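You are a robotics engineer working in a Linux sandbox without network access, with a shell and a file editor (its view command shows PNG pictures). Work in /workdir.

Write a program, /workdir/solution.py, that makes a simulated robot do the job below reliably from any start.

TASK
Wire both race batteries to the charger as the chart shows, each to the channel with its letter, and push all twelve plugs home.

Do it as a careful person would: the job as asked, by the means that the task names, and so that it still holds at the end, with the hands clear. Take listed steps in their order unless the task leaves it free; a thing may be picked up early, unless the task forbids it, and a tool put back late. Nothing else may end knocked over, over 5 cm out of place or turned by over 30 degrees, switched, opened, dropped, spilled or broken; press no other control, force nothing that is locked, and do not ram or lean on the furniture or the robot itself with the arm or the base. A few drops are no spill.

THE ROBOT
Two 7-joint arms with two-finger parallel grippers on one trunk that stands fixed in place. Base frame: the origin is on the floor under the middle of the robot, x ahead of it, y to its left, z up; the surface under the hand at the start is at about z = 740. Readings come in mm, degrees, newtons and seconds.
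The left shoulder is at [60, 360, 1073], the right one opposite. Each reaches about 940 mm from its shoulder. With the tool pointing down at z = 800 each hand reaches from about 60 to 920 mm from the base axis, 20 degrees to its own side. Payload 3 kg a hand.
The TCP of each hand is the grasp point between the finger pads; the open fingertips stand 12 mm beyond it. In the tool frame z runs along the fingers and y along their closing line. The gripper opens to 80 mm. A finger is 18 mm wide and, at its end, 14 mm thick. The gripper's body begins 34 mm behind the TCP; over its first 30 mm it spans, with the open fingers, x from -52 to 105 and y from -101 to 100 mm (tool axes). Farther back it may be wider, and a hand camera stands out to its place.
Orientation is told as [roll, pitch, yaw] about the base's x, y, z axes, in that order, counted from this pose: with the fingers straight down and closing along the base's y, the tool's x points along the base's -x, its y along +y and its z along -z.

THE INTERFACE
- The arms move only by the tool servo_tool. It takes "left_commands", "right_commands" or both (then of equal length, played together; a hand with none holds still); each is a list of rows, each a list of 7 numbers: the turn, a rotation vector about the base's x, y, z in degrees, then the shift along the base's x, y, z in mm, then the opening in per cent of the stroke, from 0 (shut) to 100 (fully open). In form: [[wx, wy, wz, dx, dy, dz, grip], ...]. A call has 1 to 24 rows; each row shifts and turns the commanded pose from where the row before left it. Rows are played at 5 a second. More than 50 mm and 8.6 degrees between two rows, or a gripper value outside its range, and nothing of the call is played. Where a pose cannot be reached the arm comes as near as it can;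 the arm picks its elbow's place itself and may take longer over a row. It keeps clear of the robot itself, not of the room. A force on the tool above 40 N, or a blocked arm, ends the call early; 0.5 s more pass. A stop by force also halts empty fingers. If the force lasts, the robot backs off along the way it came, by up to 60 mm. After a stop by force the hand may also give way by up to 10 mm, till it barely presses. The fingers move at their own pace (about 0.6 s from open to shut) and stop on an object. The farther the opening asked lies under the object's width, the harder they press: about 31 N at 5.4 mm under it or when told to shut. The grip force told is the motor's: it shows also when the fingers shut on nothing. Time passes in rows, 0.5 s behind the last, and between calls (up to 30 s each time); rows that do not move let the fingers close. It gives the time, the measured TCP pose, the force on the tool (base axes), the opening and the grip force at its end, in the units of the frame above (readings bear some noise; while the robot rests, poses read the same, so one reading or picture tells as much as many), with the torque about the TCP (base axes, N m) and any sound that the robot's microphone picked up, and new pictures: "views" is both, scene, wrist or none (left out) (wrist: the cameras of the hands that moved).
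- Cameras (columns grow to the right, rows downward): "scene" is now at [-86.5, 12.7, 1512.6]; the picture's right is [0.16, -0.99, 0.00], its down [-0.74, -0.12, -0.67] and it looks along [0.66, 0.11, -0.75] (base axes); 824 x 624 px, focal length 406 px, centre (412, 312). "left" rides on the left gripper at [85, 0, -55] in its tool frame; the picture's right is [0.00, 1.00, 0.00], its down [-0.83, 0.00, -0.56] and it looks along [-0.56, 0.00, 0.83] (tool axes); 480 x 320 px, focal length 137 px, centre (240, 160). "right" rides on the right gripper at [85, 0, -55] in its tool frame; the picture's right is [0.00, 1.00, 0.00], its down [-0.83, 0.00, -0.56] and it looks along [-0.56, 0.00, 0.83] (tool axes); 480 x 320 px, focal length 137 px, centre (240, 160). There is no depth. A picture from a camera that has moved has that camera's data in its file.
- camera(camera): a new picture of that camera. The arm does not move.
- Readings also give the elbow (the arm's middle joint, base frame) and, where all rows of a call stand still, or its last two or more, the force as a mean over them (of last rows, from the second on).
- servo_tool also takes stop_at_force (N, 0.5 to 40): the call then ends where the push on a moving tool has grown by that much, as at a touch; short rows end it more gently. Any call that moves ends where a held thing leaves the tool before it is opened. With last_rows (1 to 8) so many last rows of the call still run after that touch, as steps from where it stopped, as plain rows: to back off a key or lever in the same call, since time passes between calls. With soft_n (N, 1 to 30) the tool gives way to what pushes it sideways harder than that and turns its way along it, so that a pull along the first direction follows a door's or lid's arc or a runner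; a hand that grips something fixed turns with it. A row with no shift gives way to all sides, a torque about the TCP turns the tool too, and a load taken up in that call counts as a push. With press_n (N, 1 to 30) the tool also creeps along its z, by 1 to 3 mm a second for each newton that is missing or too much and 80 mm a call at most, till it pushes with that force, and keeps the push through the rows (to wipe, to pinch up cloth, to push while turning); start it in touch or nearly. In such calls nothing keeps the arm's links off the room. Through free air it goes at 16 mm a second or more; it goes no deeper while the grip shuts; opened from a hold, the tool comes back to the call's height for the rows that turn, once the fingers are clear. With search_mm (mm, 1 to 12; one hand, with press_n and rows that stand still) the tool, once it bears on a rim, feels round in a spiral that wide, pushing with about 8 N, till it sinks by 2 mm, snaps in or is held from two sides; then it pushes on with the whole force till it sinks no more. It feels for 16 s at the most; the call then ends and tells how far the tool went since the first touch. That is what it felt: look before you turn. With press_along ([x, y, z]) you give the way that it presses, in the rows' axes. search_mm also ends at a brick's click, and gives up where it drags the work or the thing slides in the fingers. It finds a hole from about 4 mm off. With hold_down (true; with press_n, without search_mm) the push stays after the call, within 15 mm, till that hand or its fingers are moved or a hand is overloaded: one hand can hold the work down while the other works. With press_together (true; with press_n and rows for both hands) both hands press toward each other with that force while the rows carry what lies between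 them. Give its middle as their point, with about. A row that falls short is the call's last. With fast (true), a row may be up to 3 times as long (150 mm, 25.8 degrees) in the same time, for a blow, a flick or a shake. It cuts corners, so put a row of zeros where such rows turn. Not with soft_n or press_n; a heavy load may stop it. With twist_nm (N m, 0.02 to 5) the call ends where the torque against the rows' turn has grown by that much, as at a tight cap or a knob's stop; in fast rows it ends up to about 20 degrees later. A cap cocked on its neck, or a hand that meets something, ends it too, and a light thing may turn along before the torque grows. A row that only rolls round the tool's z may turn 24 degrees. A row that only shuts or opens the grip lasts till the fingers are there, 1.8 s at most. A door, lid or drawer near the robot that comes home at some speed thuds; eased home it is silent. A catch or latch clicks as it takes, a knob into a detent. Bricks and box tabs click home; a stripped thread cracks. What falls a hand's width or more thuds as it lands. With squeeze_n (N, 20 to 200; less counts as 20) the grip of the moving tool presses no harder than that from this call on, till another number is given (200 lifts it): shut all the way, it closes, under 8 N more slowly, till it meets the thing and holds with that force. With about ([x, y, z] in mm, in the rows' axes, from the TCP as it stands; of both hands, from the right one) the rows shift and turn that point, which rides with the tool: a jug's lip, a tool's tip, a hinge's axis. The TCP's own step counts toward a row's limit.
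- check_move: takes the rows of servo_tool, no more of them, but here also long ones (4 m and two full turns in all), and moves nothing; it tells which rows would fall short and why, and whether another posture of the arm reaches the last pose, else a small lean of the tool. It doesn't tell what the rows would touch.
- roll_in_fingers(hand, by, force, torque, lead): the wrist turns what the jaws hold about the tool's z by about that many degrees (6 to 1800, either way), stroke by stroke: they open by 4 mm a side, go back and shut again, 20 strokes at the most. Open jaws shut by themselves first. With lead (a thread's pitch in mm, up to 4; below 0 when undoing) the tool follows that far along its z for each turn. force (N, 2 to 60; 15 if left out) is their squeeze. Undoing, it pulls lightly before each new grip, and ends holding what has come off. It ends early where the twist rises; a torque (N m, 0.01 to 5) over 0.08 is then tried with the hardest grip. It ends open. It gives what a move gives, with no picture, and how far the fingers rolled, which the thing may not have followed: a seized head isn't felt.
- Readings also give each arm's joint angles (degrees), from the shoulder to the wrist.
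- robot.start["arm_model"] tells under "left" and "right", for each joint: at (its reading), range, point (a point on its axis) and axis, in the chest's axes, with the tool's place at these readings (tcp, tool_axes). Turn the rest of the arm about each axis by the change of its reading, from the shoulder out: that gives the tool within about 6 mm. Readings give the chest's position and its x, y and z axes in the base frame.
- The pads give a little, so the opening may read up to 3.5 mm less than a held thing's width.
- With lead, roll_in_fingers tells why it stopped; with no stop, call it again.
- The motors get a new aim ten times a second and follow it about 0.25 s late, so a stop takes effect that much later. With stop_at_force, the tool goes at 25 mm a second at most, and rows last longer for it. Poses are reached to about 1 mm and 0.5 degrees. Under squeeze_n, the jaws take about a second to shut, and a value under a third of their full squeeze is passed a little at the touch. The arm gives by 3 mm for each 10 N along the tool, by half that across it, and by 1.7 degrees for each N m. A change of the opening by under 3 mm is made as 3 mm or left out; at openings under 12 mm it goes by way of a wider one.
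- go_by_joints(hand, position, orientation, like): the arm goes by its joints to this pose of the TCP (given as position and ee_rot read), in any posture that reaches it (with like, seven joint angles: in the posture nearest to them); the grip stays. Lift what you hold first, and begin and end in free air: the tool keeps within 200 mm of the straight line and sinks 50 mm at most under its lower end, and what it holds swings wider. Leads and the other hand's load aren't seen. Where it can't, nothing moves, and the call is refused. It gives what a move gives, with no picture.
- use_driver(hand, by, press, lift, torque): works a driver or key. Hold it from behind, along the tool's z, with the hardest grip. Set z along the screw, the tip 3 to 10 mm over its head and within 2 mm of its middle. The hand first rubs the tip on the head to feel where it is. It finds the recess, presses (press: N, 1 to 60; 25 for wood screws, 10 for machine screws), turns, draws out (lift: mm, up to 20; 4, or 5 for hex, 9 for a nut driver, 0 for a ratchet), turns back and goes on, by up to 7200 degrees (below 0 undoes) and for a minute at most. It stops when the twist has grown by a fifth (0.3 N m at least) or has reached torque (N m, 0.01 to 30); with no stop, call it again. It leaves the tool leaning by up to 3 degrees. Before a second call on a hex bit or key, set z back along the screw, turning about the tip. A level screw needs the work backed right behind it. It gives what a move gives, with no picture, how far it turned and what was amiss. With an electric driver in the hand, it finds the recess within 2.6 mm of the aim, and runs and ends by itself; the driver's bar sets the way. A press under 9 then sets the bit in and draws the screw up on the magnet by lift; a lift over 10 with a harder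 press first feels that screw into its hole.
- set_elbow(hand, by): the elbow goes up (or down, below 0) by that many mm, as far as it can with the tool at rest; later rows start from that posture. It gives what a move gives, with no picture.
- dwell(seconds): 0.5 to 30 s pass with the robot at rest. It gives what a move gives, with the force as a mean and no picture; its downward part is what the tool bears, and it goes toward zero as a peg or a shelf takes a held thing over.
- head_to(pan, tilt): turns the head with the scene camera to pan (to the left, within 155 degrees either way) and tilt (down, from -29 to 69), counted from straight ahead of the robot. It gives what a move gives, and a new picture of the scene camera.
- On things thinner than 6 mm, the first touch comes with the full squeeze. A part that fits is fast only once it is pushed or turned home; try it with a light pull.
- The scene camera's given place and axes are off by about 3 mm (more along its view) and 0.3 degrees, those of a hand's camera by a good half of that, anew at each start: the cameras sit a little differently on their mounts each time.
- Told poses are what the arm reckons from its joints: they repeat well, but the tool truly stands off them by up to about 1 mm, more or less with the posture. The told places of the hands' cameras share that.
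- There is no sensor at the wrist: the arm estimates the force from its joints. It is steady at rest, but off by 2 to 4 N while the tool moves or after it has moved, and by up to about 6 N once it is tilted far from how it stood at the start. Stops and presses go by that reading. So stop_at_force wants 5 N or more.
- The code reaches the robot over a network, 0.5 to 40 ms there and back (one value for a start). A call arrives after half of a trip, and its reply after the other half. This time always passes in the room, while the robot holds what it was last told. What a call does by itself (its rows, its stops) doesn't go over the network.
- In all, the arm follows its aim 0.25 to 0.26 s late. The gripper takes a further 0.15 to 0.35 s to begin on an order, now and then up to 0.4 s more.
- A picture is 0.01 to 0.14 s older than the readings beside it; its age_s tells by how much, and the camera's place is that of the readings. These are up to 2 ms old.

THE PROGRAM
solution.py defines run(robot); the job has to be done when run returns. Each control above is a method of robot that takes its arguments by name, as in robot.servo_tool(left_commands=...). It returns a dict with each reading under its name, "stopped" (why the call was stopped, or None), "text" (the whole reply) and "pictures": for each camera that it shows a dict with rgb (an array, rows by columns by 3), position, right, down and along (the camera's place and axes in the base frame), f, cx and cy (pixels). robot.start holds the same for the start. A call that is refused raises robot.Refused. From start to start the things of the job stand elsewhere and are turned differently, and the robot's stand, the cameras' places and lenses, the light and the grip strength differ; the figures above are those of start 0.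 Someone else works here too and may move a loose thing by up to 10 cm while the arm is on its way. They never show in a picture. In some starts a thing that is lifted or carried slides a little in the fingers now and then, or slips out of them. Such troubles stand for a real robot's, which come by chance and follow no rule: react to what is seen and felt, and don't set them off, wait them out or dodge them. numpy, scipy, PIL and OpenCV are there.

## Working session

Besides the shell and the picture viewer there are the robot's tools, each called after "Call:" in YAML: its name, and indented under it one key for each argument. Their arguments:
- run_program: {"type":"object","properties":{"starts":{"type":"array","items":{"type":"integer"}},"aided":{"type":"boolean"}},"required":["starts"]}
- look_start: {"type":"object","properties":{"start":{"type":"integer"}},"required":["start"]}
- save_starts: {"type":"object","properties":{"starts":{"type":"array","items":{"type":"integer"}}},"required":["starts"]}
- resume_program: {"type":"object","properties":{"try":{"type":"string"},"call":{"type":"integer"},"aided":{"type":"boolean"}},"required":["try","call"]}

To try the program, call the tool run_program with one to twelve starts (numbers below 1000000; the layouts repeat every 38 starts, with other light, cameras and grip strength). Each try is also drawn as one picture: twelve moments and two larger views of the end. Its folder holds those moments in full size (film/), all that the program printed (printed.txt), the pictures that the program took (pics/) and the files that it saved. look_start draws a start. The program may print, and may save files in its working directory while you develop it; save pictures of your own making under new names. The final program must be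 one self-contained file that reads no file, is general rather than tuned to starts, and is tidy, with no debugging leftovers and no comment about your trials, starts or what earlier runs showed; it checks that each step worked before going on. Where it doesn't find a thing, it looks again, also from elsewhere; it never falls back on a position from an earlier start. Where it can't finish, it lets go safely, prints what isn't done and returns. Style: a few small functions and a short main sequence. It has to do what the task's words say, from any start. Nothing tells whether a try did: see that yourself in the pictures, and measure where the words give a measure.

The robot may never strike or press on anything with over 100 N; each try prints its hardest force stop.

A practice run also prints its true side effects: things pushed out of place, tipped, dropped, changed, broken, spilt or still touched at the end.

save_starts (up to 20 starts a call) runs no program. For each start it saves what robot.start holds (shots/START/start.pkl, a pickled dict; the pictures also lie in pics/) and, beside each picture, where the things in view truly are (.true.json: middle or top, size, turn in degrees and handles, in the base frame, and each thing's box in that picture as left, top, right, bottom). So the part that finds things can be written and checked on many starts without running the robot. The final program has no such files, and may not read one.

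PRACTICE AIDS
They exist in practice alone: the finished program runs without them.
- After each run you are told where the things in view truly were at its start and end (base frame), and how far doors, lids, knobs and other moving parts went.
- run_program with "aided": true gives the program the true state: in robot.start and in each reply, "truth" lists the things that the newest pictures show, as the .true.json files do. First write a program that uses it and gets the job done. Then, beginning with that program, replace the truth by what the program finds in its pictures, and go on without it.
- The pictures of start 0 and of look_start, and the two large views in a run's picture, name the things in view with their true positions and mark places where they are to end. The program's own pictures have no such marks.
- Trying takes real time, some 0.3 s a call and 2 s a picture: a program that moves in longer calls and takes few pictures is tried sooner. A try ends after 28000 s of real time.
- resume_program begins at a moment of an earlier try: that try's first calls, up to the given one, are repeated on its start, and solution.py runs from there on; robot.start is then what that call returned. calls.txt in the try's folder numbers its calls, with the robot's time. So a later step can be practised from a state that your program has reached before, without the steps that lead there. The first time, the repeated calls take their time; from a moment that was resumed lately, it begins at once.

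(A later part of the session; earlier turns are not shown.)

```bash
cd /workdir; ls; wc -l dev/p*.py; cat dev/p1_geo.py dev/p4_hand.py
```

```text
dev
dev_old1
dev_old2
dev_old3
dev_old4
dev_old5
dev_old6
pics
runs
shots
solution.py
start0
v
  201 dev/p1_geo.py
  176 dev/p2_view.py
  131 dev/p3_plug.py
  135 dev/p4_hand.py
  150 dev/p5_plan.py
  447 dev/p6_task.py
 1240 total
"""Wire two race batteries to the duo charger and push all twelve plugs home.

Each hand wires the battery on its own side. The charger ends go in first, while the other
hand holds the charger down; then the loose ends are taken with a leaning hand and stood
upright in the battery. Lengths are in mm, angles in degrees and forces in newtons.
A tool pose is (x, y, z, yaw, pitch, roll); pitch turns the tool about the fingers' closing line.
"""
import itertools
from contextlib import contextmanager, suppress
from dataclasses import dataclass, replace

import cv2
import numpy as np
from scipy import ndimage
from scipy.optimize import least_squares, minimize
from scipy.spatial.transform import Rotation

UP = np.array([0.0, 0.0, 1.0])
COLOURS = ("red", "black", "white")

# The things of the job, each in its own frame.
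TABLE_HEIGHT, BOARD_THICKNESS = 740.0, 9.0
SOCKET_HEIGHT = {"A": 25.0, "B": 25.0, "charger": 32.0}
BATTERY_SOCKETS = {"red": 32.0, "white": 0.0, "black": -32.0}
CHANNEL_SOCKETS = {"A": {"red": 92.0, "black": 60.0, "white": 28.0},
                   "B": {"red": -28.0, "black": -60.0, "white": -92.0}}
BATTERY_BOX = ((-24, -52, -25), (24, 88, 0))
TRAY_BOX = ((-30, -58, -25), (30, 94, -17))
CHARGER_BOX = ((0, -113, -32), (105, 113, 25))
CHOCK_BOX = ((-8, -124, -32), (112, 124, -22))
PLUG_BODY, PLUG_HALF_HEIGHT, PLUG_TAIL = 24.0, 5.5, 33.0
NOSE = {"red": 14.0, "black": 14.0, "white": 8.0}
CABLE_REACH = 265.0


class Trouble(Exception):
    """A step did not work."""


class Crowded(Trouble):
    """A plug has to be moved to a clear place before it can be gripped well."""


def named(key):
    """Words for a socket's key, which is (part, letter, colour)."""
    return f"{key[2]} plug of {'channel' if key[0] == 'charger' else 'battery'} {key[1]}"


# ---------------------------------------------------------------- geometry

def turn(yaw, pitch=0.0):
    """Rotation by pitch about y, then by yaw about z."""
    a, b = np.radians(yaw), np.radians(pitch)
    ca, sa, cb, sb = np.cos(a), np.sin(a), np.cos(b), np.sin(b)
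    return np.array([[ca * cb, -sa, ca * sb], [sa * cb, ca, sa * sb], [-sb, 0.0, cb]])


def tool_axes(pose):
    return Rotation.from_euler("ZXY", pose[[3, 5, 4]], degrees=True).as_matrix() * [-1, 1, -1]


def wrap(angle):
    return (angle + 180.0) % 360.0 - 180.0


def shifted(pose, by):
    return np.r_[pose[:3] + by, pose[3:]]


def raised(pose, height):
    return shifted(pose, UP * max(height - pose[2], 0))


def backed(pose, by):
    """A pose drawn back along the fingers."""
    return shifted(pose, -by * tool_axes(pose)[:, 2])


def corners(low, high):
    return np.array(list(itertools.product(*zip(low, high))), float)


@dataclass
class Frame:
    """A place with a heading and a pitch. A plug's has its origin at the shoulder, x to the tip."""
    at: np.ndarray
    yaw: float = 0.0
    pitch: float = 0.0

    @property
    def axes(self):
        return turn(self.yaw, self.pitch)

    def outward(self, points):
        return self.at + np.asarray(points, float) @ self.axes.T

    def inward(self, points):
        return (np.asarray(points, float) - self.at) @ self.axes


@dataclass
class Box:
    frame: Frame
    low: tuple
    high: tuple

    def distance(self, points):
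        local = self.frame.inward(points)
        out = np.maximum(np.subtract(self.low, local), local - self.high)
        return np.linalg.norm(np.maximum(out, 0), axis=-1) + np.minimum(out.max(-1), 0)

    def corners(self):
        return self.frame.outward(corners(self.low, self.high))


def swivelled(plug, yaw, pitch=0.0):
    """A plug turned by these angles about the middle of its body."""
    middle = Frame(plug.outward([-PLUG_BODY / 2, 0, 0]), plug.yaw + yaw, plug.pitch + pitch)
    return replace(middle, at=middle.outward([PLUG_BODY / 2, 0, 0]))


def plug_box(plug, colour):
    return Box(plug, (-PLUG_TAIL, -6, -6), (NOSE[colour], 6, 6))


class Bench:
    """Where the batteries and the charger are, and which plugs are home."""

    def __init__(self, parts, home):
        self.parts, self.home = dict(parts), home

    @property
    def mat(self):
        return self.parts["A"].at[2] - SOCKET_HEIGHT["A"]

    @property
    def safe(self):
        """A height at which a hand clears everything on the board."""
        return self.mat + 125.0

    @property
    def board(self):
        """The middle of the mat, reckoned from the two batteries."""
        a, b = self.parts["A"], self.parts["B"]
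        middle = Frame((a.at + b.at) / 2, (a.yaw + b.yaw) / 2)
        return Frame(middle.outward([86, 18, -SOCKET_HEIGHT["A"]]), middle.yaw)

    def socket(self, part, letter, colour):
        """The frame that a plug has when it is home in this socket."""
        frame = self.parts[part]
        if part == "charger":
            return Frame(frame.outward([0, CHANNEL_SOCKETS[letter][colour], 0]), frame.yaw)
        return Frame(frame.outward([0, BATTERY_SOCKETS[colour], 0]), frame.yaw + 90, 90.0)

    def sockets(self, part):
        return [(part, letter, colour) for letter in "AB" for colour in COLOURS if part in (letter, "charger")]

    def bodies(self):
        charger = self.parts["charger"]
        return ([Box(self.parts[letter], *box) for letter in "AB" for box in (BATTERY_BOX, TRAY_BOX)]
                + [Box(charger, *CHARGER_BOX), Box(charger, *CHOCK_BOX)])

    def seated(self):
        """The plugs that are home, each with the stiff start of its lead."""
        return [Box(self.socket(*key), (-length, -half, -half), (0, half, half))
                for key in self.home for length, half in ((PLUG_TAIL, 6), (PLUG_TAIL + 28, 3))]

    def chart(self):
        return Box(Frame(self.board.outward([178, 0, -BOARD_THICKNESS]), self.board.yaw, 22.0), (0, -280, 0), (150, 280, 330))

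    def obstacles(self):
        table = Box(self.board, (-300, -600, -100), (400, 600, -BOARD_THICKNESS))
        board = Box(self.board, (-156, -400, -100), (156, 400, 0))
        return [table, board, self.chart()] + self.bodies() + self.seated()


def surface(low, high, step=8.0):
    """Points on the faces of a box."""
    lines = [np.linspace(a, b, int(np.ceil((b - a) / step)) + 1) for a, b in zip(low, high)]
    grid = np.stack(np.meshgrid(*lines, indexing="ij"), -1).reshape(-1, 3)
    return grid[np.any((grid == low) | (grid == high), axis=1)]


HAND_BODY = np.vstack([
    surface((-22, -102, -70), (22, 102, -35), 11), surface((-32, -102, -102), (32, 102, -70), 16),
    surface((-52, -35, -102), (-22, 35, -44), 12), surface((-50, -50, -210), (50, 50, -102), 25),
    Frame(np.array([84.5, 0, -55]), 0, -34).outward(surface((-13, -22, -22), (13, 22, 0))),
    surface((40, -8, -105), (90, 8, -85), 16)])
FINGER = np.vstack([surface((-9, 0, -6), (9, 14, 12), 5), surface((-10, 2, -20), (10, 21, -10)),
                    surface((-10, 4, -35), (10, 27, -24))])


def finger_points(gap):
    finger = FINGER + [0, gap / 2, 0]
    return np.vstack([finger, finger * [1, -1, 1]])


def clearance(points, poses, boxes):
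    """The least distance between tool points, carried through these poses, and the boxes."""
    world = np.vstack([pose[:3] + points @ tool_axes(pose).T for pose in poses])
    return min((box.distance(world).min() for box in boxes), default=np.inf)


# ---------------------------------------------------------------- moving a hand

class Hand:
    """One arm: its last readings, the pose that it was last told, and its moves."""

    def __init__(self, robot, side):
        self.robot, self.side = robot, side
        self.sign = 1 if side == "left" else -1
        self.mount = np.zeros(6)
        self.clicked = False
        self.posture = list(robot.start[f"{side}_joint angles"])
        self.read(robot.start)
        self.grip, self.aim = 100.0, np.zeros(6)
        self.resync()

    def read(self, reply):
        self.at = np.array(reply[f"{self.side}_position"], float)
        self.axes = Rotation.from_euler("xyz", reply[f"{self.side}_ee_rot"], degrees=True).as_matrix() * [-1, 1, -1]
        self.gap = reply[f"{self.side}_finger_gap"]
        self.force = np.array(reply[f"{self.side}_wrist_force"], float)
        self.clicked |= "snap" in str(reply.get("heard"))
        self.clock = reply["clock"]  #dbg
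        if reply.get("heard") not in (None, "snap") or (reply.get("stopped") and "as much as was asked" not in reply["stopped"]): note("  !", self.side, reply["clock"], "heard", reply.get("heard"), str(reply.get("stopped"))[11:85], self.at, self.force)  #dbg

    def resync(self):
        """Take the measured pose as the one that the next rows start from."""
        yaw, roll, pitch = Rotation.from_matrix(self.axes * [-1, 1, -1]).as_euler("ZXY", degrees=True)
        self.aim = np.r_[self.at, self.aim[3] + wrap(yaw - self.aim[3]), pitch, roll]

    def wound(self, pose):
        """The same pose, with its yaw counted within the wrist's range."""
        middle = -60.0 * self.sign
        return np.r_[pose[:3], middle + wrap(pose[3] - middle), pose[4:]]

    def steps(self, path, pace, swing=7.0):
        poses = []
        for start, end in zip([self.aim, *path], path):
            change = end - start
            count = int(np.ceil(max(np.linalg.norm(change[:3]) / pace, np.linalg.norm(change[3:]) / swing, 0.1)))
            poses += [start + change * k / count for k in range(1, count + 1)]
        return poses

    def commands(self, poses):
        rows, at, axes = [], self.aim[:3], tool_axes(self.aim)
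        for pose in poses:
            turned = Rotation.from_matrix(tool_axes(pose) @ axes.T).as_rotvec(degrees=True)
            rows.append(np.r_[turned, pose[:3] - at, self.grip].tolist())
            at, axes = pose[:3], tool_axes(pose)
        return {f"{self.side}_commands": rows}

    def reaches(self, *path):
        reply = self.robot.check_move(**self.commands(self.steps(path, 400.0, 70.0)[:24]))
        if "every row is in reach" not in reply["text"]: note("   unreachable", reply["text"][:110])  #dbg
        return "every row is in reach" in reply["text"]

    def play(self, poses, **options):
        """Go through these poses, one to a row. Returns whether nothing stopped the hand."""
        for first in range(0, len(poses), 24):
            part = poses[first:first + 24]
            reply = self.robot.servo_tool(**self.commands(part), **options)
            self.read(reply)
            self.aim = part[-1]
            off = np.degrees(Rotation.from_matrix(self.axes @ tool_axes(self.aim).T).magnitude())
            if reply["stopped"] or np.linalg.norm(self.at - self.aim[:3]) > 14 or off > 5:
                if not reply["stopped"]: note("   short", self.aim, self.at, round(off, 1))  #dbg
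                self.resync()
                return False
        return True

    def move(self, *path, pace=40.0):
        if not self.play(self.steps(path, pace, swing=min(7.0, 0.45 * pace))):
            raise Trouble(f"the {self.side} hand was stopped on its way")

    def settle(self, pose):
        """Go to a pose and take out what the arm misses it by."""
        self.move(pose, pace=20.0)
        if np.linalg.norm(pose[:3] - self.at) > 0.4:
            self.move(shifted(self.aim, pose[:3] - self.at))

    def feel(self, shift, force, pace=3.0):
        """Shift the tool slowly till it meets this force. Returns whether it went the whole way."""
        return self.play(self.steps([shifted(self.aim, shift)], pace), stop_at_force=force)

    def lean(self, *shifts, helper=None):
        """Shift the aim against what stops the tool. A helper keeps its own push only if it gets rows too."""
        poses = [shifted(self.aim, shift) for shift in shifts]
        reply = self.robot.servo_tool(**self.commands(poses), **(helper.commands([helper.aim] * len(poses)) if helper else {}))
        self.read(reply)
        if helper: helper.force = np.array(reply[f"{helper.side}_wrist_force"])  #dbg
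        self.aim = poses[-1]
        if reply["stopped"]:
            self.resync()
        return not reply["stopped"]

    def relax(self):
        self.lean(self.at - self.aim[:3])

    def waggle(self, direction, helper):
        """Circle a little about a direction of pushing, to work a thing past the rim of its hole."""
        across = np.linalg.svd([direction])[2][1:]
        self.lean(*[0.7 * turn(angle)[:2, 0] @ across for angle in range(0, 720, 60)], np.zeros(3), helper=helper)

    def jaws(self, gap):
        self.grip = gap / 0.8
        self.play([self.aim])

    def look(self):
        self.play([self.aim])
        return View(self.robot.camera(camera=self.side)["pictures"][self.side], self)

    def rise(self, height):
        """Go up to a height in free air. Where a lead catches the hand, slip out of it sideways."""
        for heading in (90, 180, -90, 0):
            if self.aim[2] > height - 1 or self.feel(UP * (height - self.aim[2]), 9.0, pace=5.0):
                return self.resync()
            note("   caught", self.clock, self.at, self.force)  #dbg
            self.feel(-12 * UP, 9.0, pace=5.0)
            self.feel(45 * turn(heading * self.sign)[:, 0], 9.0, pace=5.0)
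        raise Trouble(f"the {self.side} hand is caught")

    def travel(self, pose, height, pace=40.0):
        """Go to a pose by way of a safe height."""
        self.move(*self.route(self.aim, pose, height), pace=pace)

    def unwind(self, pose):
        """Go to an upright pose by the joints, in a posture like the first."""
        self.read(self.robot.go_by_joints(hand=self.side, position=pose[:3].tolist(), orientation=[0.0, 0.0, float(pose[3])], like=self.posture))
        self.aim = pose
        self.resync()

    @staticmethod
    def route(start, end, height):
        return [raised(start, height), raised(end, height), end]
```

```bash
cd /workdir; cat dev/p5_plan.py
```

```text
# ---------------------------------------------------------------- choosing grasps

RELEASE_GAP = 19.0
RAISED = 14.0  # a plug whose axis is higher above the mat than this lies on something


@dataclass(frozen=True)
class Grasp:
    """How the fingers take a plug.

    They lean toward its tip, and with flip the camera is at the tip's end. Where room is short,
    they are rolled about the plug's axis, skewed about the upright or set farther back.
    """
    lean: float
    flip: bool = False
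    roll: float = 0.0
    skew: float = 0.0
    back: float = 0.0

    @property
    def gap(self):
        return (24.0 if abs(self.back) < 10 else 16.0) + abs(self.skew) / 4

    def pose(self, plug):
        plug = swivelled(plug, self.skew)
        sin, cos, tilt = np.sin(np.radians(self.lean)), np.cos(np.radians(self.lean)), np.tan(np.radians(self.roll))
        height = 12 * cos + 9 * abs(sin) + (self.gap / 2 + 14) * abs(tilt) + 1.0 - PLUG_HALF_HEIGHT
        at = plug.outward([-3.5 - self.back - 12 * max(sin, 0) - 9 * cos, -height * tilt, height])
        if self.flip:
            return np.r_[at, plug.yaw + 180, self.lean - plug.pitch, -self.roll]
        return np.r_[at, plug.yaw, plug.pitch - self.lean, self.roll]

    def pick(self, hand, plug):
        return hand.wound(self.pose(plug))


@dataclass
class Plan:
    """A grasp and the pose that it brings the plug to: home in its socket or, as a detour, on a better place of the mat."""
    grasp: Grasp
    goal: np.ndarray
    detour: bool = False


CHARGER_GRASPS = [Grasp(0), Grasp(15), Grasp(0, True)]
BATTERY_GRASPS = [Grasp(20), Grasp(25), Grasp(15), Grasp(30, back=3)]
DETOUR_GRASPS = [Grasp(*choice) for choice in itertools.product((0, 15, 30, -15), (False, True), (0, -8, 8), (0, -15, 15, -30, 30))
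                 if not (choice[2] and abs(choice[3]) > 15)]


def room(poses, gap, obstacles, clutter=()):
    """How much room the hand has to spare in these poses; below zero it is too tight."""
    if clearance(finger_points(gap), poses, [*obstacles, *clutter]) < 0.3:
        return -1.0
    return min(clearance(HAND_BODY, poses, obstacles) - 3.0, clearance(HAND_BODY, poses, clutter) + 3.0, 6.0)


def room_to_pick(hand, bench, grasp, plug, clutter):
    pick = grasp.pick(hand, plug)
    return room([pick], grasp.gap, bench.obstacles(), clutter) if -203 < hand.sign * pick[3] < 100 else -1.0


def seat_pose(hand, bench, key, grasp, side):
    """The pose in which a grasp has a plug home in its socket, or None where the hand has no room.

    At a battery the hand lies this many degrees from straight ahead of the plug.
    """
    socket = bench.socket(*key)
    if key[0] == "charger":
        pose = hand.wound(grasp.pose(socket))
    else:
        pose = grasp.pose(Frame(socket.at, socket.yaw - 90 + hand.sign * side, 87.0))
    near = shifted(pose, -3.0 * socket.axes[:, 0])
    return pose if room([near, backed(near, 12)], RELEASE_GAP, bench.obstacles()) >= 0 else None


def seat_poses(hand, bench, key, facing):
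    """The grasps that can put a plug home, with their poses, from the side nearest to facing that will do."""
    sides = [90] if key[0] == "charger" or key[2] == "white" else sorted(range(75, 181, 15), key=lambda side: abs(side - facing))
    for side in sides:
        poses = {grasp: seat_pose(hand, bench, key, grasp, side) for grasp in (CHARGER_GRASPS if key[0] == "charger" else BATTERY_GRASPS)}
        seats = {grasp: pose for grasp, pose in poses.items() if pose is not None and hand.reaches(*hand.route(hand.aim, pose, bench.safe))}
        if seats:
            return seats
    raise Trouble("the hand has no room at the socket")


def free_places(hand, bench, key, plug, clutter):
    """Clear places on the mat that a plug could be brought to, the nearest first.

    A lead that hangs from the charger curves round the battery's end, and turns its loose plug away from there.
    """
    board, solids = bench.board, bench.bodies() + clutter
    bend = board.outward([-100, hand.sign * (105 + 0.55 * abs(CHANNEL_SOCKETS[key[1]][key[2]])), 0])
    tether, line = bench.socket("charger", *key[1:]).at, np.linspace([-50, 0, 0], [20, 0, 0], 8)
    spots = [board.outward([x, hand.sign * y, PLUG_HALF_HEIGHT]) for x in range(-100, 131, 10) for y in range(170, 301, 10)]
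    for spot in sorted(spots, key=lambda spot: np.linalg.norm(spot - plug.at)):
        place = Frame(spot, plug.yaw if key[0] == "charger" else np.degrees(np.arctan2(*(spot - bend)[1::-1])))
        if (np.linalg.norm(spot - plug.at) > 20 and (key[0] == "charger" or np.linalg.norm(spot - tether) < CABLE_REACH)
                and min(box.distance(place.outward(line)).min() for box in solids) > 12):
            yield place


def direct_plans(hand, bench, seats, plug, clutter):
    """Ways to take a plug straight to its socket, the squarest and roomiest first."""
    grasps = [(replace(grasp, skew=skew), seat) for grasp, seat in seats.items() for skew in (0, -5, 5, -10, 10, -15, 15, -20, 20)]
    rated = [(abs(grasp.skew) / 10 + 3 * grasp.flip + grasp.back / 3 - min(spare, 4) / 2, Plan(grasp, seat)) for grasp, seat in grasps
             if (spare := room_to_pick(hand, bench, grasp, plug, clutter)) >= 1]
    return [plan for _, plan in sorted(rated, key=lambda pair: pair[0])]


def detour_grasps(hand, bench, plug, clutter):
    """Grasps that will do to move a plug, the best first: by its body or, where that is hemmed in, by its lead or its nose."""
    for back in (0, 24, -22, 45):
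        grasps = [replace(grasp, back=back) for grasp in DETOUR_GRASPS]
        rated = [(abs(grasp.roll) / 4 + grasp.skew ** 2 / 100 + abs(grasp.lean - 5) / 20 + 3 * grasp.flip - min(spare, 3), grasp)
                 for grasp in grasps if (spare := room_to_pick(hand, bench, grasp, plug, clutter)) >= 0]
        for _, grasp in sorted(rated, key=lambda pair: pair[0])[:16]:
            if hand.reaches(*hand.route(hand.aim, grasp.pick(hand, plug), bench.safe)):
                yield grasp


def detours(hand, bench, key, seats, plug, clutter):
    """Ways to bring a plug to a place from which it can be taken to its socket, even if it turns a little there.

    Where the wrist cannot turn it all the way, it is turned part of the way.
    """
    def handy(place):
        return all(any(room_to_pick(hand, bench, grasp, swivelled(place, turned + skew), clutter) >= 3
                       for skew in (0, -10, 10) for grasp in seats) for turned in (-6, 6))

    grasps = list(itertools.islice(detour_grasps(hand, bench, plug, clutter), 3))
    places = list(itertools.islice(filter(handy, free_places(hand, bench, key, plug, clutter)), 2 if grasps else 0))
    for share, place, grasp in itertools.product((1, 0.5, 0), places, grasps):
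        place, square = swivelled(place, (1 - share) * wrap(plug.yaw - place.yaw)), replace(grasp, skew=0)
        if room_to_pick(hand, bench, square, place, clutter) >= 0:
            yield Plan(grasp, square.pick(hand, place), detour=True)


def choose_plan(hand, bench, key, plug, clutter, facing, direct):
    """The first plan whose poses the arm can reach."""
    seats = seat_poses(hand, bench, key, facing)
    straight = direct_plans(hand, bench, seats, plug, clutter) if direct and plug.at[2] < bench.mat + RAISED else []
    for plan in itertools.chain(straight[:12], detours(hand, bench, key, seats, plug, clutter)):
        pick = plan.grasp.pick(hand, plug)
        if hand.reaches(*hand.route(hand.aim, pick, bench.safe), *hand.route(pick, plan.goal, bench.safe)):
            return plan
    raise Trouble("the plug lies where it cannot be gripped")
```

```bash
cd /workdir; cat dev/p6_task.py
```

```text
# ---------------------------------------------------------------- looking

SURVEY = [(-60, 10, 95, 0, 0), (-50, 40, 75, 60, 0), (-40, 55, 65, 0, -20), (-25, 75, 60, 0, 0), (-50, 95, 75, -70, 0)]
OUTLOOKS = [(0, 170, 125, -90, 20), (-50, 150, 125, 0, 20), (10, 270, 125, -90, 20), (40, 200, 125, 0, 10),
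            (-25, 60, 125, 0, 0), (-130, 150, 125, -60, 25)]


def board_pose(hand, bench, x, y, z, yaw, pitch):
    """A pose given for the left hand in the board's frame, mirrored for the right."""
    return np.r_[bench.board.outward([x, hand.sign * y, z]), bench.board.yaw + hand.sign * yaw, pitch, 0]


def park(hand):
    pose = np.array([520.0, 430.0 * hand.sign, TABLE_HEIGHT + 220, -30.0 * hand.sign, 0, 0])
    try:
        hand.travel(pose, TABLE_HEIGHT + 170)
    except Trouble:
        hand.unwind(pose)


def find_bench(robot, home):
    for pan, tilt in ((0, 45), (20, 45), (-20, 45), (0, 35), (0, 58)):
        view = View(robot.head_to(pan=pan, tilt=tilt)["pictures"]["scene"])
        batteries = spot_batteries(view, TABLE_HEIGHT + BOARD_THICKNESS)
        if batteries:
            bench = Bench(batteries, home)
            bench.parts["charger"] = Frame(bench.board.outward([33, 0, SOCKET_HEIGHT["charger"]]), bench.board.yaw)
            return bench
    raise Trouble("the batteries are not to be seen")


def survey(hand, bench):
    """Measure the batteries and the charger with this hand's camera, and the camera's place on the hand."""
    hand.grip, views = 100.0, []
    groups = [[part] for part in bench.parts]
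    for pose in SURVEY:
        hand.travel(board_pose(hand, bench, *pose), 0 if views else bench.safe)
        views.append(hand.look())
        if len(views) == 1:
            for part in bench.parts:
                search_part(bench, part, views[0], 32 if part == "charger" else 20)
    fit_parts(bench, groups, views, hand.mount, reach=8.0)
    seen = fit_parts(bench, groups, views, hand.mount, reach=4.0)
    note("survey", hand.clock, seen, hand.mount.round(2), {k: (v.at.round(1).tolist(), round(v.yaw, 1)) for k, v in bench.parts.items()})  #dbg
    if min(seen) < 2:
        raise Trouble("the sockets are not plainly seen")


def follow_board(hand, bench, key):
    """Look at the sockets again, as pushes may have shifted the board or a battery in its tray, or a plug may have come out."""
    hand.grip = 100.0
    y = hand.sign * bench.board.inward(bench.socket(*key).at)[1]
    hand.travel(board_pose(hand, bench, -25, y, 125, 0, 0), bench.safe)
    view, before, was = hand.look(), dict(bench.parts), bench.socket(*key).at
    for reach in (6.0, 16.0):
        (seen,) = fit_parts(bench, [list(before)], [view], reach=reach)
        if seen > 1:
            break
    if key[0] != "charger":
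        fit_parts(bench, [[key[0]]], [view], reach=4.0)
    note("follow", hand.clock, seen, (bench.socket(*key).at - was).round(1), round(bench.parts[key[0]].yaw - before[key[0]].yaw, 1))  #dbg
    if np.linalg.norm(bench.socket(*key).at - was) < 0.8:
        bench.parts = before
    for done in [done for done in bench.home if done[1] == key[1]]:
        if socket_match(view, bench.socket(*done), done[0], done[2], 2.0)[0].max() > 0.78:
            print(f"{named(done)} has come out again")
            bench.home.remove(done)
    show(view, {}, hand)  #dbg


def locate(hand, bench, key):
    """A loose plug of this socket's colour, the view that shows it, and boxes round the other loose plugs."""
    colour = key[2]
    hand.grip = 100.0
    for outlook in OUTLOOKS:
        hand.travel(board_pose(hand, bench, *outlook), bench.safe)
        view = hand.look()
        centre = bench.board.outward([-20, hand.sign * 160, 0])
        loose = {name: find_plugs(view, bench, name, centre, 240) for name in COLOURS}
        show(view, loose, hand)  #dbg
        count = sum((part, *key[1:]) not in bench.home for part in (key[1], "charger"))
        plugs = [plug for _, plug in sorted(loose[colour], key=lambda found: -found[0])][:count]
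        if len(plugs) == 2 and hand.sign * plugs[0].inward(plugs[1].at)[1] < 0:
            plugs.reverse()
        if plugs:
            return plugs[0], view, [plug_box(plug, name) for name in COLOURS for _, plug in loose[name] if plug is not plugs[0]]
    raise Trouble(f"no loose {colour} plug is to be seen")


# ---------------------------------------------------------------- gripping plugs

CARRY_PACE = 10.0  # mm a row: the lead drags round the battery's corner, and must do so gently


def check_held(hand, least=8.5, most=12.8):
    if not least < hand.gap < most:
        raise Trouble(f"the fingers do not hold the plug squarely (gap {hand.gap} mm)")


def straddle(hand, bench, colour, plug, view, grasp):
    """Look at a plug again from close by and set the open fingers astride it. Returns where it lies."""
    hand.grip = 55.0
    hand.travel(shifted(replace(grasp, lean=0, roll=0).pick(hand, plug), 62 * UP), bench.safe)
    close = hand.look()
    seen, scores = fit_plug([view, close], bench, colour, plug)
    show(close, {colour: [(scores[1], seen)]}, hand)  #dbg
    turned = wrap(plug.yaw - seen.yaw)
    if scores[1] < 0.35 or abs(turned) > 20:
        raise Trouble("the plug is not where it was seen")
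    plug = swivelled(seen, np.clip(turned, -4, 4) if grasp.skew else 0, -seen.pitch)
    plug.at[2] = max(bench.mat + PLUG_HALF_HEIGHT, plug.at[2] - 9)
    pick = grasp.pick(hand, plug)
    hand.grip = grasp.gap / 0.8
    hand.move(raised(pick, hand.aim[2]))
    hand.settle(shifted(pick, 14 * UP))
    hand.feel(-14 * UP, 8.0, pace=3.0)
    return plug


def lay_down(hand, bench, pose):
    """Set what the fingers hold on the mat, with the tool in this pose."""
    hand.travel(shifted(pose, 10 * UP), bench.mat + (45 if hand.aim[2] < bench.mat + 30 else 90), pace=CARRY_PACE)
    hand.feel(-10 * UP, 6.0, pace=3.0)


def grip(hand, plug, grasp):
    """Close on the plug between the fingers; one that lay askew gets a second squeeze to lie flat.

    Returns by how much the tool misses the grasp, in its own axes.
    """
    if hand.at[2] > grasp.pose(plug)[2] + 1.8:
        raise Crowded("a finger has come down on something")
    hand.jaws(0)
    if grasp.skew or hand.gap > 11.5:
        hand.jaws(hand.gap + 4)
        hand.jaws(0)
    check_held(hand)
    miss = (hand.at - grasp.pose(plug)[:3]) @ hand.axes * [1, 0, 1]
    note("   gripped", hand.clock, hand.gap, miss.round(1))  #dbg
    return miss


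# ---------------------------------------------------------------- seating plugs

PECKS = [(0, 0), (2.2, 0), (-2.2, 0), (1.1, 1.9), (-1.1, -1.9), (-1.1, 1.9), (1.1, -1.9), (4.4, 0), (-4.4, 0)]


def stand_by(helper, bench, key):
    """Wait over the charger's top, as near to this socket as leaves room for the other hand."""
    charger = bench.parts["charger"]
    y = np.clip(CHANNEL_SOCKETS[key[1]][key[2]] + 128 * helper.sign, -100, 100)
    helper.grip = 0.0
    helper.travel(np.r_[charger.outward([40, y, CHARGER_BOX[1][2] + 24]), charger.yaw - 90 * helper.sign, -45, 0], bench.safe + 20)


@contextmanager
def held_down(helper):
    """While this lasts, the waiting hand bears on the charger and draws it back against the push."""
    if helper is None:
        yield
        return
    rest = helper.force
    try:
        if helper.feel(-16 * UP, 5.0, pace=1.5):
            raise Trouble("the charger's top was not felt")
        for depth in (8, 2, 2, 2, 2):
            if not helper.lean(-depth * UP) or (helper.force - rest) @ UP > 22:
                break
        helper.lean([-3.0, 0, 0])
        note("   hold", helper.clock, helper.force - rest)  #dbg
        yield
    finally:
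        helper.relax()
        helper.move(shifted(helper.aim, 12 * UP))


class Push:
    """The way of a held plug into its socket. A depth is that of its tip below the socket's face."""

    def __init__(self, hand, helper, axis, nose, seat):
        self.hand, self.helper, self.axis, self.nose = hand, helper, axis, nose
        self.face = seat[:3] - nose * axis
        hand.resync()
        hand.lean(2 * axis, helper=helper)
        self.rest, hand.clicked = hand.force, False

    @property
    def depth(self):
        return (self.hand.at - self.face) @ self.axis

    @property
    def force(self):
        return (self.rest - self.hand.force) @ self.axis

    def go(self, depth, through, rows=1):
        """Aim at a depth on the line that runs through this point."""
        aim = through + (depth - (through - self.face) @ self.axis) * self.axis
        self.hand.lean(*[aim - self.hand.aim[:3]] * rows, helper=self.helper)

    def press(self, force):
        """Push on in steps that give way sideways, till the plug clicks or meets this force. Returns the depth of its first touch."""
        hand, touch = self.hand, np.inf
        for _ in range(24):
            if self.force > 5:
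                touch = min(touch, self.depth)
            if hand.clicked or self.force > force or np.linalg.norm(hand.force) > 34 or self.depth > self.nose + 6:
                break
            side = hand.force - self.rest + self.force * self.axis
            step = np.interp(self.force, (4, 6, 16, 24), (2.0, 1.5, 1.5, 0.9)) * self.axis
            if not hand.lean(step + 0.12 * side * max(1 - 3 / (np.linalg.norm(side) + 0.1), 0), helper=self.helper):
                break
            note("     step", (hand.at - self.face - self.nose * self.axis).round(1), (hand.force - self.rest).round(1), self.helper.force if self.helper else "")  #dbg
        return touch

    def find_hole(self):
        """Try the tip at spots round the place of the socket till it sinks in. Returns how deep it went easily, or None."""
        across, clear = self.hand.axes[:, 1], self.depth
        for swing, side in PECKS:
            self.go(clear, self.face + swing * np.cross(across, self.axis) + side * across)
            touch = self.press(9.0)
            if not self.hand.clicked and self.depth < 4.0:
                self.hand.waggle(self.axis, self.helper)
                self.press(9.0)
            easy = self.depth
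            if easy > min(touch + 1.3, 4.0):
                self.press(23.0)
            note("   peck", self.hand.clock, (swing, side), "touch %.1f easy %.1f depth %.1f force %.0f" % (touch, easy, self.depth, self.force))  #dbg
            if self.hand.clicked or self.depth > min(touch + 2.4, 5.0):
                return easy
            clear = min(touch, 1.0) - 4.0
            self.go(clear, self.hand.aim[:3])
        return None

    def take_anew(self, depth):
        """Let a plug that is jammed in its socket stand straight, and grip it again farther back."""
        note("   regrip", self.hand.clock, round(self.depth, 1), round(self.force))  #dbg
        line = self.hand.at
        for gap, at, rows in ((0, self.depth, 1), (16, self.depth, 4), (16, depth, 1), (0, depth, 5)):
            self.hand.grip = gap / 0.8
            self.go(at, line, rows)


def push_home(hand, helper, bench, key, seat):
    """Push the held plug into its socket. Returns whether it clicked; if it did not, it is drawn out again.

    One that sticks in a battery is let go instead, as a pull would lift the battery from its tray.
    """
    axis, nose = bench.socket(*key).axes[:, 0], NOSE[key[2]]
    with held_down(helper):
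        push = Push(hand, helper, axis, nose, seat)
        easy = push.find_hole()
        sticks = easy is not None and push.force > 8 and (helper is None or push.depth > 0.6 * nose)
        for _ in range(3 if sticks else 0):
            if not hand.clicked and hand.gap > 8.5:
                push.take_anew(easy - 2)
                push.press(31.0)
        note("   pushed", hand.clock, hand.clicked, (hand.at - seat[:3]).round(1), hand.gap)  #dbg
        hand.relax()
    if not hand.clicked:
        spy(hand, None, seat)  #dbg
        if sticks and helper is None:
            let_go(hand, bench)
            raise Trouble("the plug sticks before it is home")
        hand.move(shifted(hand.aim, -(max(push.depth, 0) + 8) * axis), pace=3.0)
    return hand.clicked


def level(hand, bench, seat):
    """Press the held plug on the charger's top, so that it lies level in the fingers again."""
    above = shifted(seat, 42 * bench.parts["charger"].axes[:, 0] + (CHARGER_BOX[1][2] + 24) * UP)
    hand.travel(above, above[2], pace=CARRY_PACE)
    hand.feel(-20 * UP, 14.0, pace=1.5)
    hand.lean(-4 * UP)
    note("   levelled", hand.clock, hand.at - above[:3], hand.force)  #dbg
    hand.relax()
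    hand.move(above, pace=CARRY_PACE)


def approach(bench, key, seat):
    """The pose from which a plug comes down to its socket."""
    return shifted(seat, 45 * UP - (NOSE[key[2]] + 12) * bench.socket(*key).axes[:, 0])


def carry(hand, bench, key, over):
    """Lift the held plug and bring it toward its socket by a way on which its lead does not hook round a battery.

    The lead of an inner charger socket has to cross the battery, so it goes high and turns last, to come down on top.
    """
    lifted = raised(hand.aim, bench.mat + 85)
    if key[0] != "charger":
        hand.move(lifted, pace=25.0)
    elif abs(CHANNEL_SOCKETS[key[1]][key[2]]) < 45:
        high = raised(over, bench.mat + 150)
        hand.move(raised(lifted, high[2]), pace=25.0)
        hand.move(np.r_[high[:3], lifted[3:]], high, pace=15.0)
    else:
        ahead = max(bench.board.inward(lifted[:3])[0] + 30, 0)
        hand.move(lifted, shifted(lifted, -ahead * bench.board.axes[:, 0]), pace=25.0)


def insert(hand, helper, bench, key, seat):
    """Bring the held plug down to its socket and push it home. Returns whether it clicked."""
    axis = bench.socket(*key).axes[:, 0]
    before = shifted(seat, -(NOSE[key[2]] + 8) * axis)
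    hand.move(approach(bench, key, seat), pace=CARRY_PACE)
    check_held(hand)
    hand.move(shifted(before, -4 * axis), pace=CARRY_PACE)
    hand.settle(before)
    check_held(hand)
    spy(hand, key, seat)  #dbg
    return push_home(hand, helper, bench, key, seat)


def let_go(hand, bench):
    hand.jaws(RELEASE_GAP)
    hand.feel(-(25 if abs(hand.aim[4]) < 30 else 60) * hand.axes[:, 2], 9.0, pace=5.0)
    hand.rise(bench.safe)


def deliver(hand, helper, bench, key, plan, miss):
    """Take the gripped plug to its socket and put it home, with a second try in another way where there is one."""
    seats = [plan.goal]
    if key[0] != "charger" and key[2] == "white" and hand.gap < 10.5:  # it lay on its narrow side
        seats.insert(0, seat_pose(hand, bench, key, replace(plan.grasp, skew=0), 180))
    seats = [shifted(seat, tool_axes(seat) @ miss) for seat in seats if seat is not None]
    carry(hand, bench, key, approach(bench, key, seats[0]))
    if any(insert(hand, helper, bench, key, seat) for seat in seats):
        return
    if key[0] == "charger":
        level(hand, bench, seats[0])
        if insert(hand, helper, bench, key, shifted(plan.goal, -0.7 * UP)):
            return
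    raise Trouble("the plug did not click home")


def try_plug(hand, helper, bench, key, facing, direct):
    """Find a plug, grip it and put it home, or else on a better place; if it does not go home, lay it down again."""
    plug, view, clutter = locate(hand, bench, key)
    plan = choose_plan(hand, bench, key, plug, clutter, facing, direct)
    note("plan", key, tuple(plan.grasp.__dict__.values()), bench.board.inward(plan.goal[:3]).round(), plan.goal[3:].round(), plan.detour)  #dbg
    plug = straddle(hand, bench, key[2], plug, view, plan.grasp)
    if plan.detour:
        hand.jaws(0)
        check_held(hand, 0.8, 24.0)
        lay_down(hand, bench, plan.goal)
        return
    miss = grip(hand, plug, plan.grasp)
    back = hand.aim
    try:
        deliver(hand, helper, bench, key, plan, miss)
    except Trouble:
        if key[0] == "charger":  # the lead has been drawn round, and would kink on the way back
            aside = Frame(bench.board.outward([20, 255 * hand.sign, PLUG_HALF_HEIGHT]), bench.board.yaw + 30 * hand.sign)
            back = replace(plan.grasp, skew=0).pick(hand, next(free_places(hand, bench, key, aside, clutter), aside))
        if hand.grip == 0 and hand.gap > 1.5:
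            lay_down(hand, bench, back)
        raise
    bench.home.add(key)
    let_go(hand, bench)


def connect(hand, helper, bench, key):
    """Put one plug home, trying anew with a fresh look after each trouble."""
    shaken, direct = bool(bench.home), True
    for facing in (90, 90, 90, 90, 90, 135, 180):
        try:
            if shaken:
                follow_board(hand, bench, key)
            if helper:
                stand_by(helper, bench, key)
            try_plug(hand, helper, bench, key, facing, direct)
            shaken, direct = False, True
        except Trouble as trouble:
            print(f"{named(key)}: {trouble}")
            shaken, direct = True, not isinstance(trouble, Crowded)
        if key in bench.home:
            break
        hand.jaws(26)
        hand.rise(bench.safe)
    if helper:
        park(helper)


# ---------------------------------------------------------------- the job

ORDER = {"A": ("black", "white", "red"), "B": ("red", "white", "black")}  # from the inner socket of each battery outward


def measure(robot, hands, home):
    """For each side, the bench as that side's hand finds it."""
    benches = {}
    for letter in "BA" * 3:
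        if letter not in OPT.get("sides", "AB"): continue  #dbg
        if letter not in benches:
            try:
                bench = find_bench(robot, home)
                STATE["bench"] = bench  #dbg
                survey(hands[letter], bench)
                benches[letter] = bench
            except Trouble as trouble:
                print(f"side {letter}: {trouble}")
            park(hands[letter])
    return benches


def wire(hand, helper, bench, letter):
    """Wire one battery, lead by lead, as far as that is not done yet."""
    STATE["bench"] = bench  #dbg
    for colour in ORDER[letter]:
        at_charger, at_battery = ("charger", letter, colour), (letter, letter, colour)
        if at_charger not in bench.home:
            connect(hand, helper, bench, at_charger)
        if at_charger in bench.home and at_battery not in bench.home:
            connect(hand, None, bench, at_battery)
    follow_board(hand, bench, (letter, letter, "white"))


def withdraw(hand):
    """Let go of whatever is held, and take the hand out of the way."""
    with suppress(Trouble, hand.robot.Refused):
        hand.resync()
        hand.jaws(26)
        hand.rise(TABLE_HEIGHT + 135)
        park(hand)


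def missing(home, letter):
    return [key for key in itertools.product(("charger", letter), letter, COLOURS) if key not in home]


def run(robot):
    hands, home = {"A": Hand(robot, "left"), "B": Hand(robot, "right")}, set()
    for hand in hands.values():
        park(hand)
    benches = measure(robot, hands, home)
    for letter, other in ("AB", "BA") * 2:
        if letter in benches and missing(home, letter):
            try:
                wire(hands[letter], hands[other], benches[letter], letter)
            except (Trouble, robot.Refused) as trouble:
                print(f"side {letter}: {trouble}")
                withdraw(hands[other])
            withdraw(hands[letter])
    left = [named(key) for letter in "AB" for key in missing(home, letter)]
    print("not home: " + "; ".join(left) if left else "all twelve plugs are home")
```

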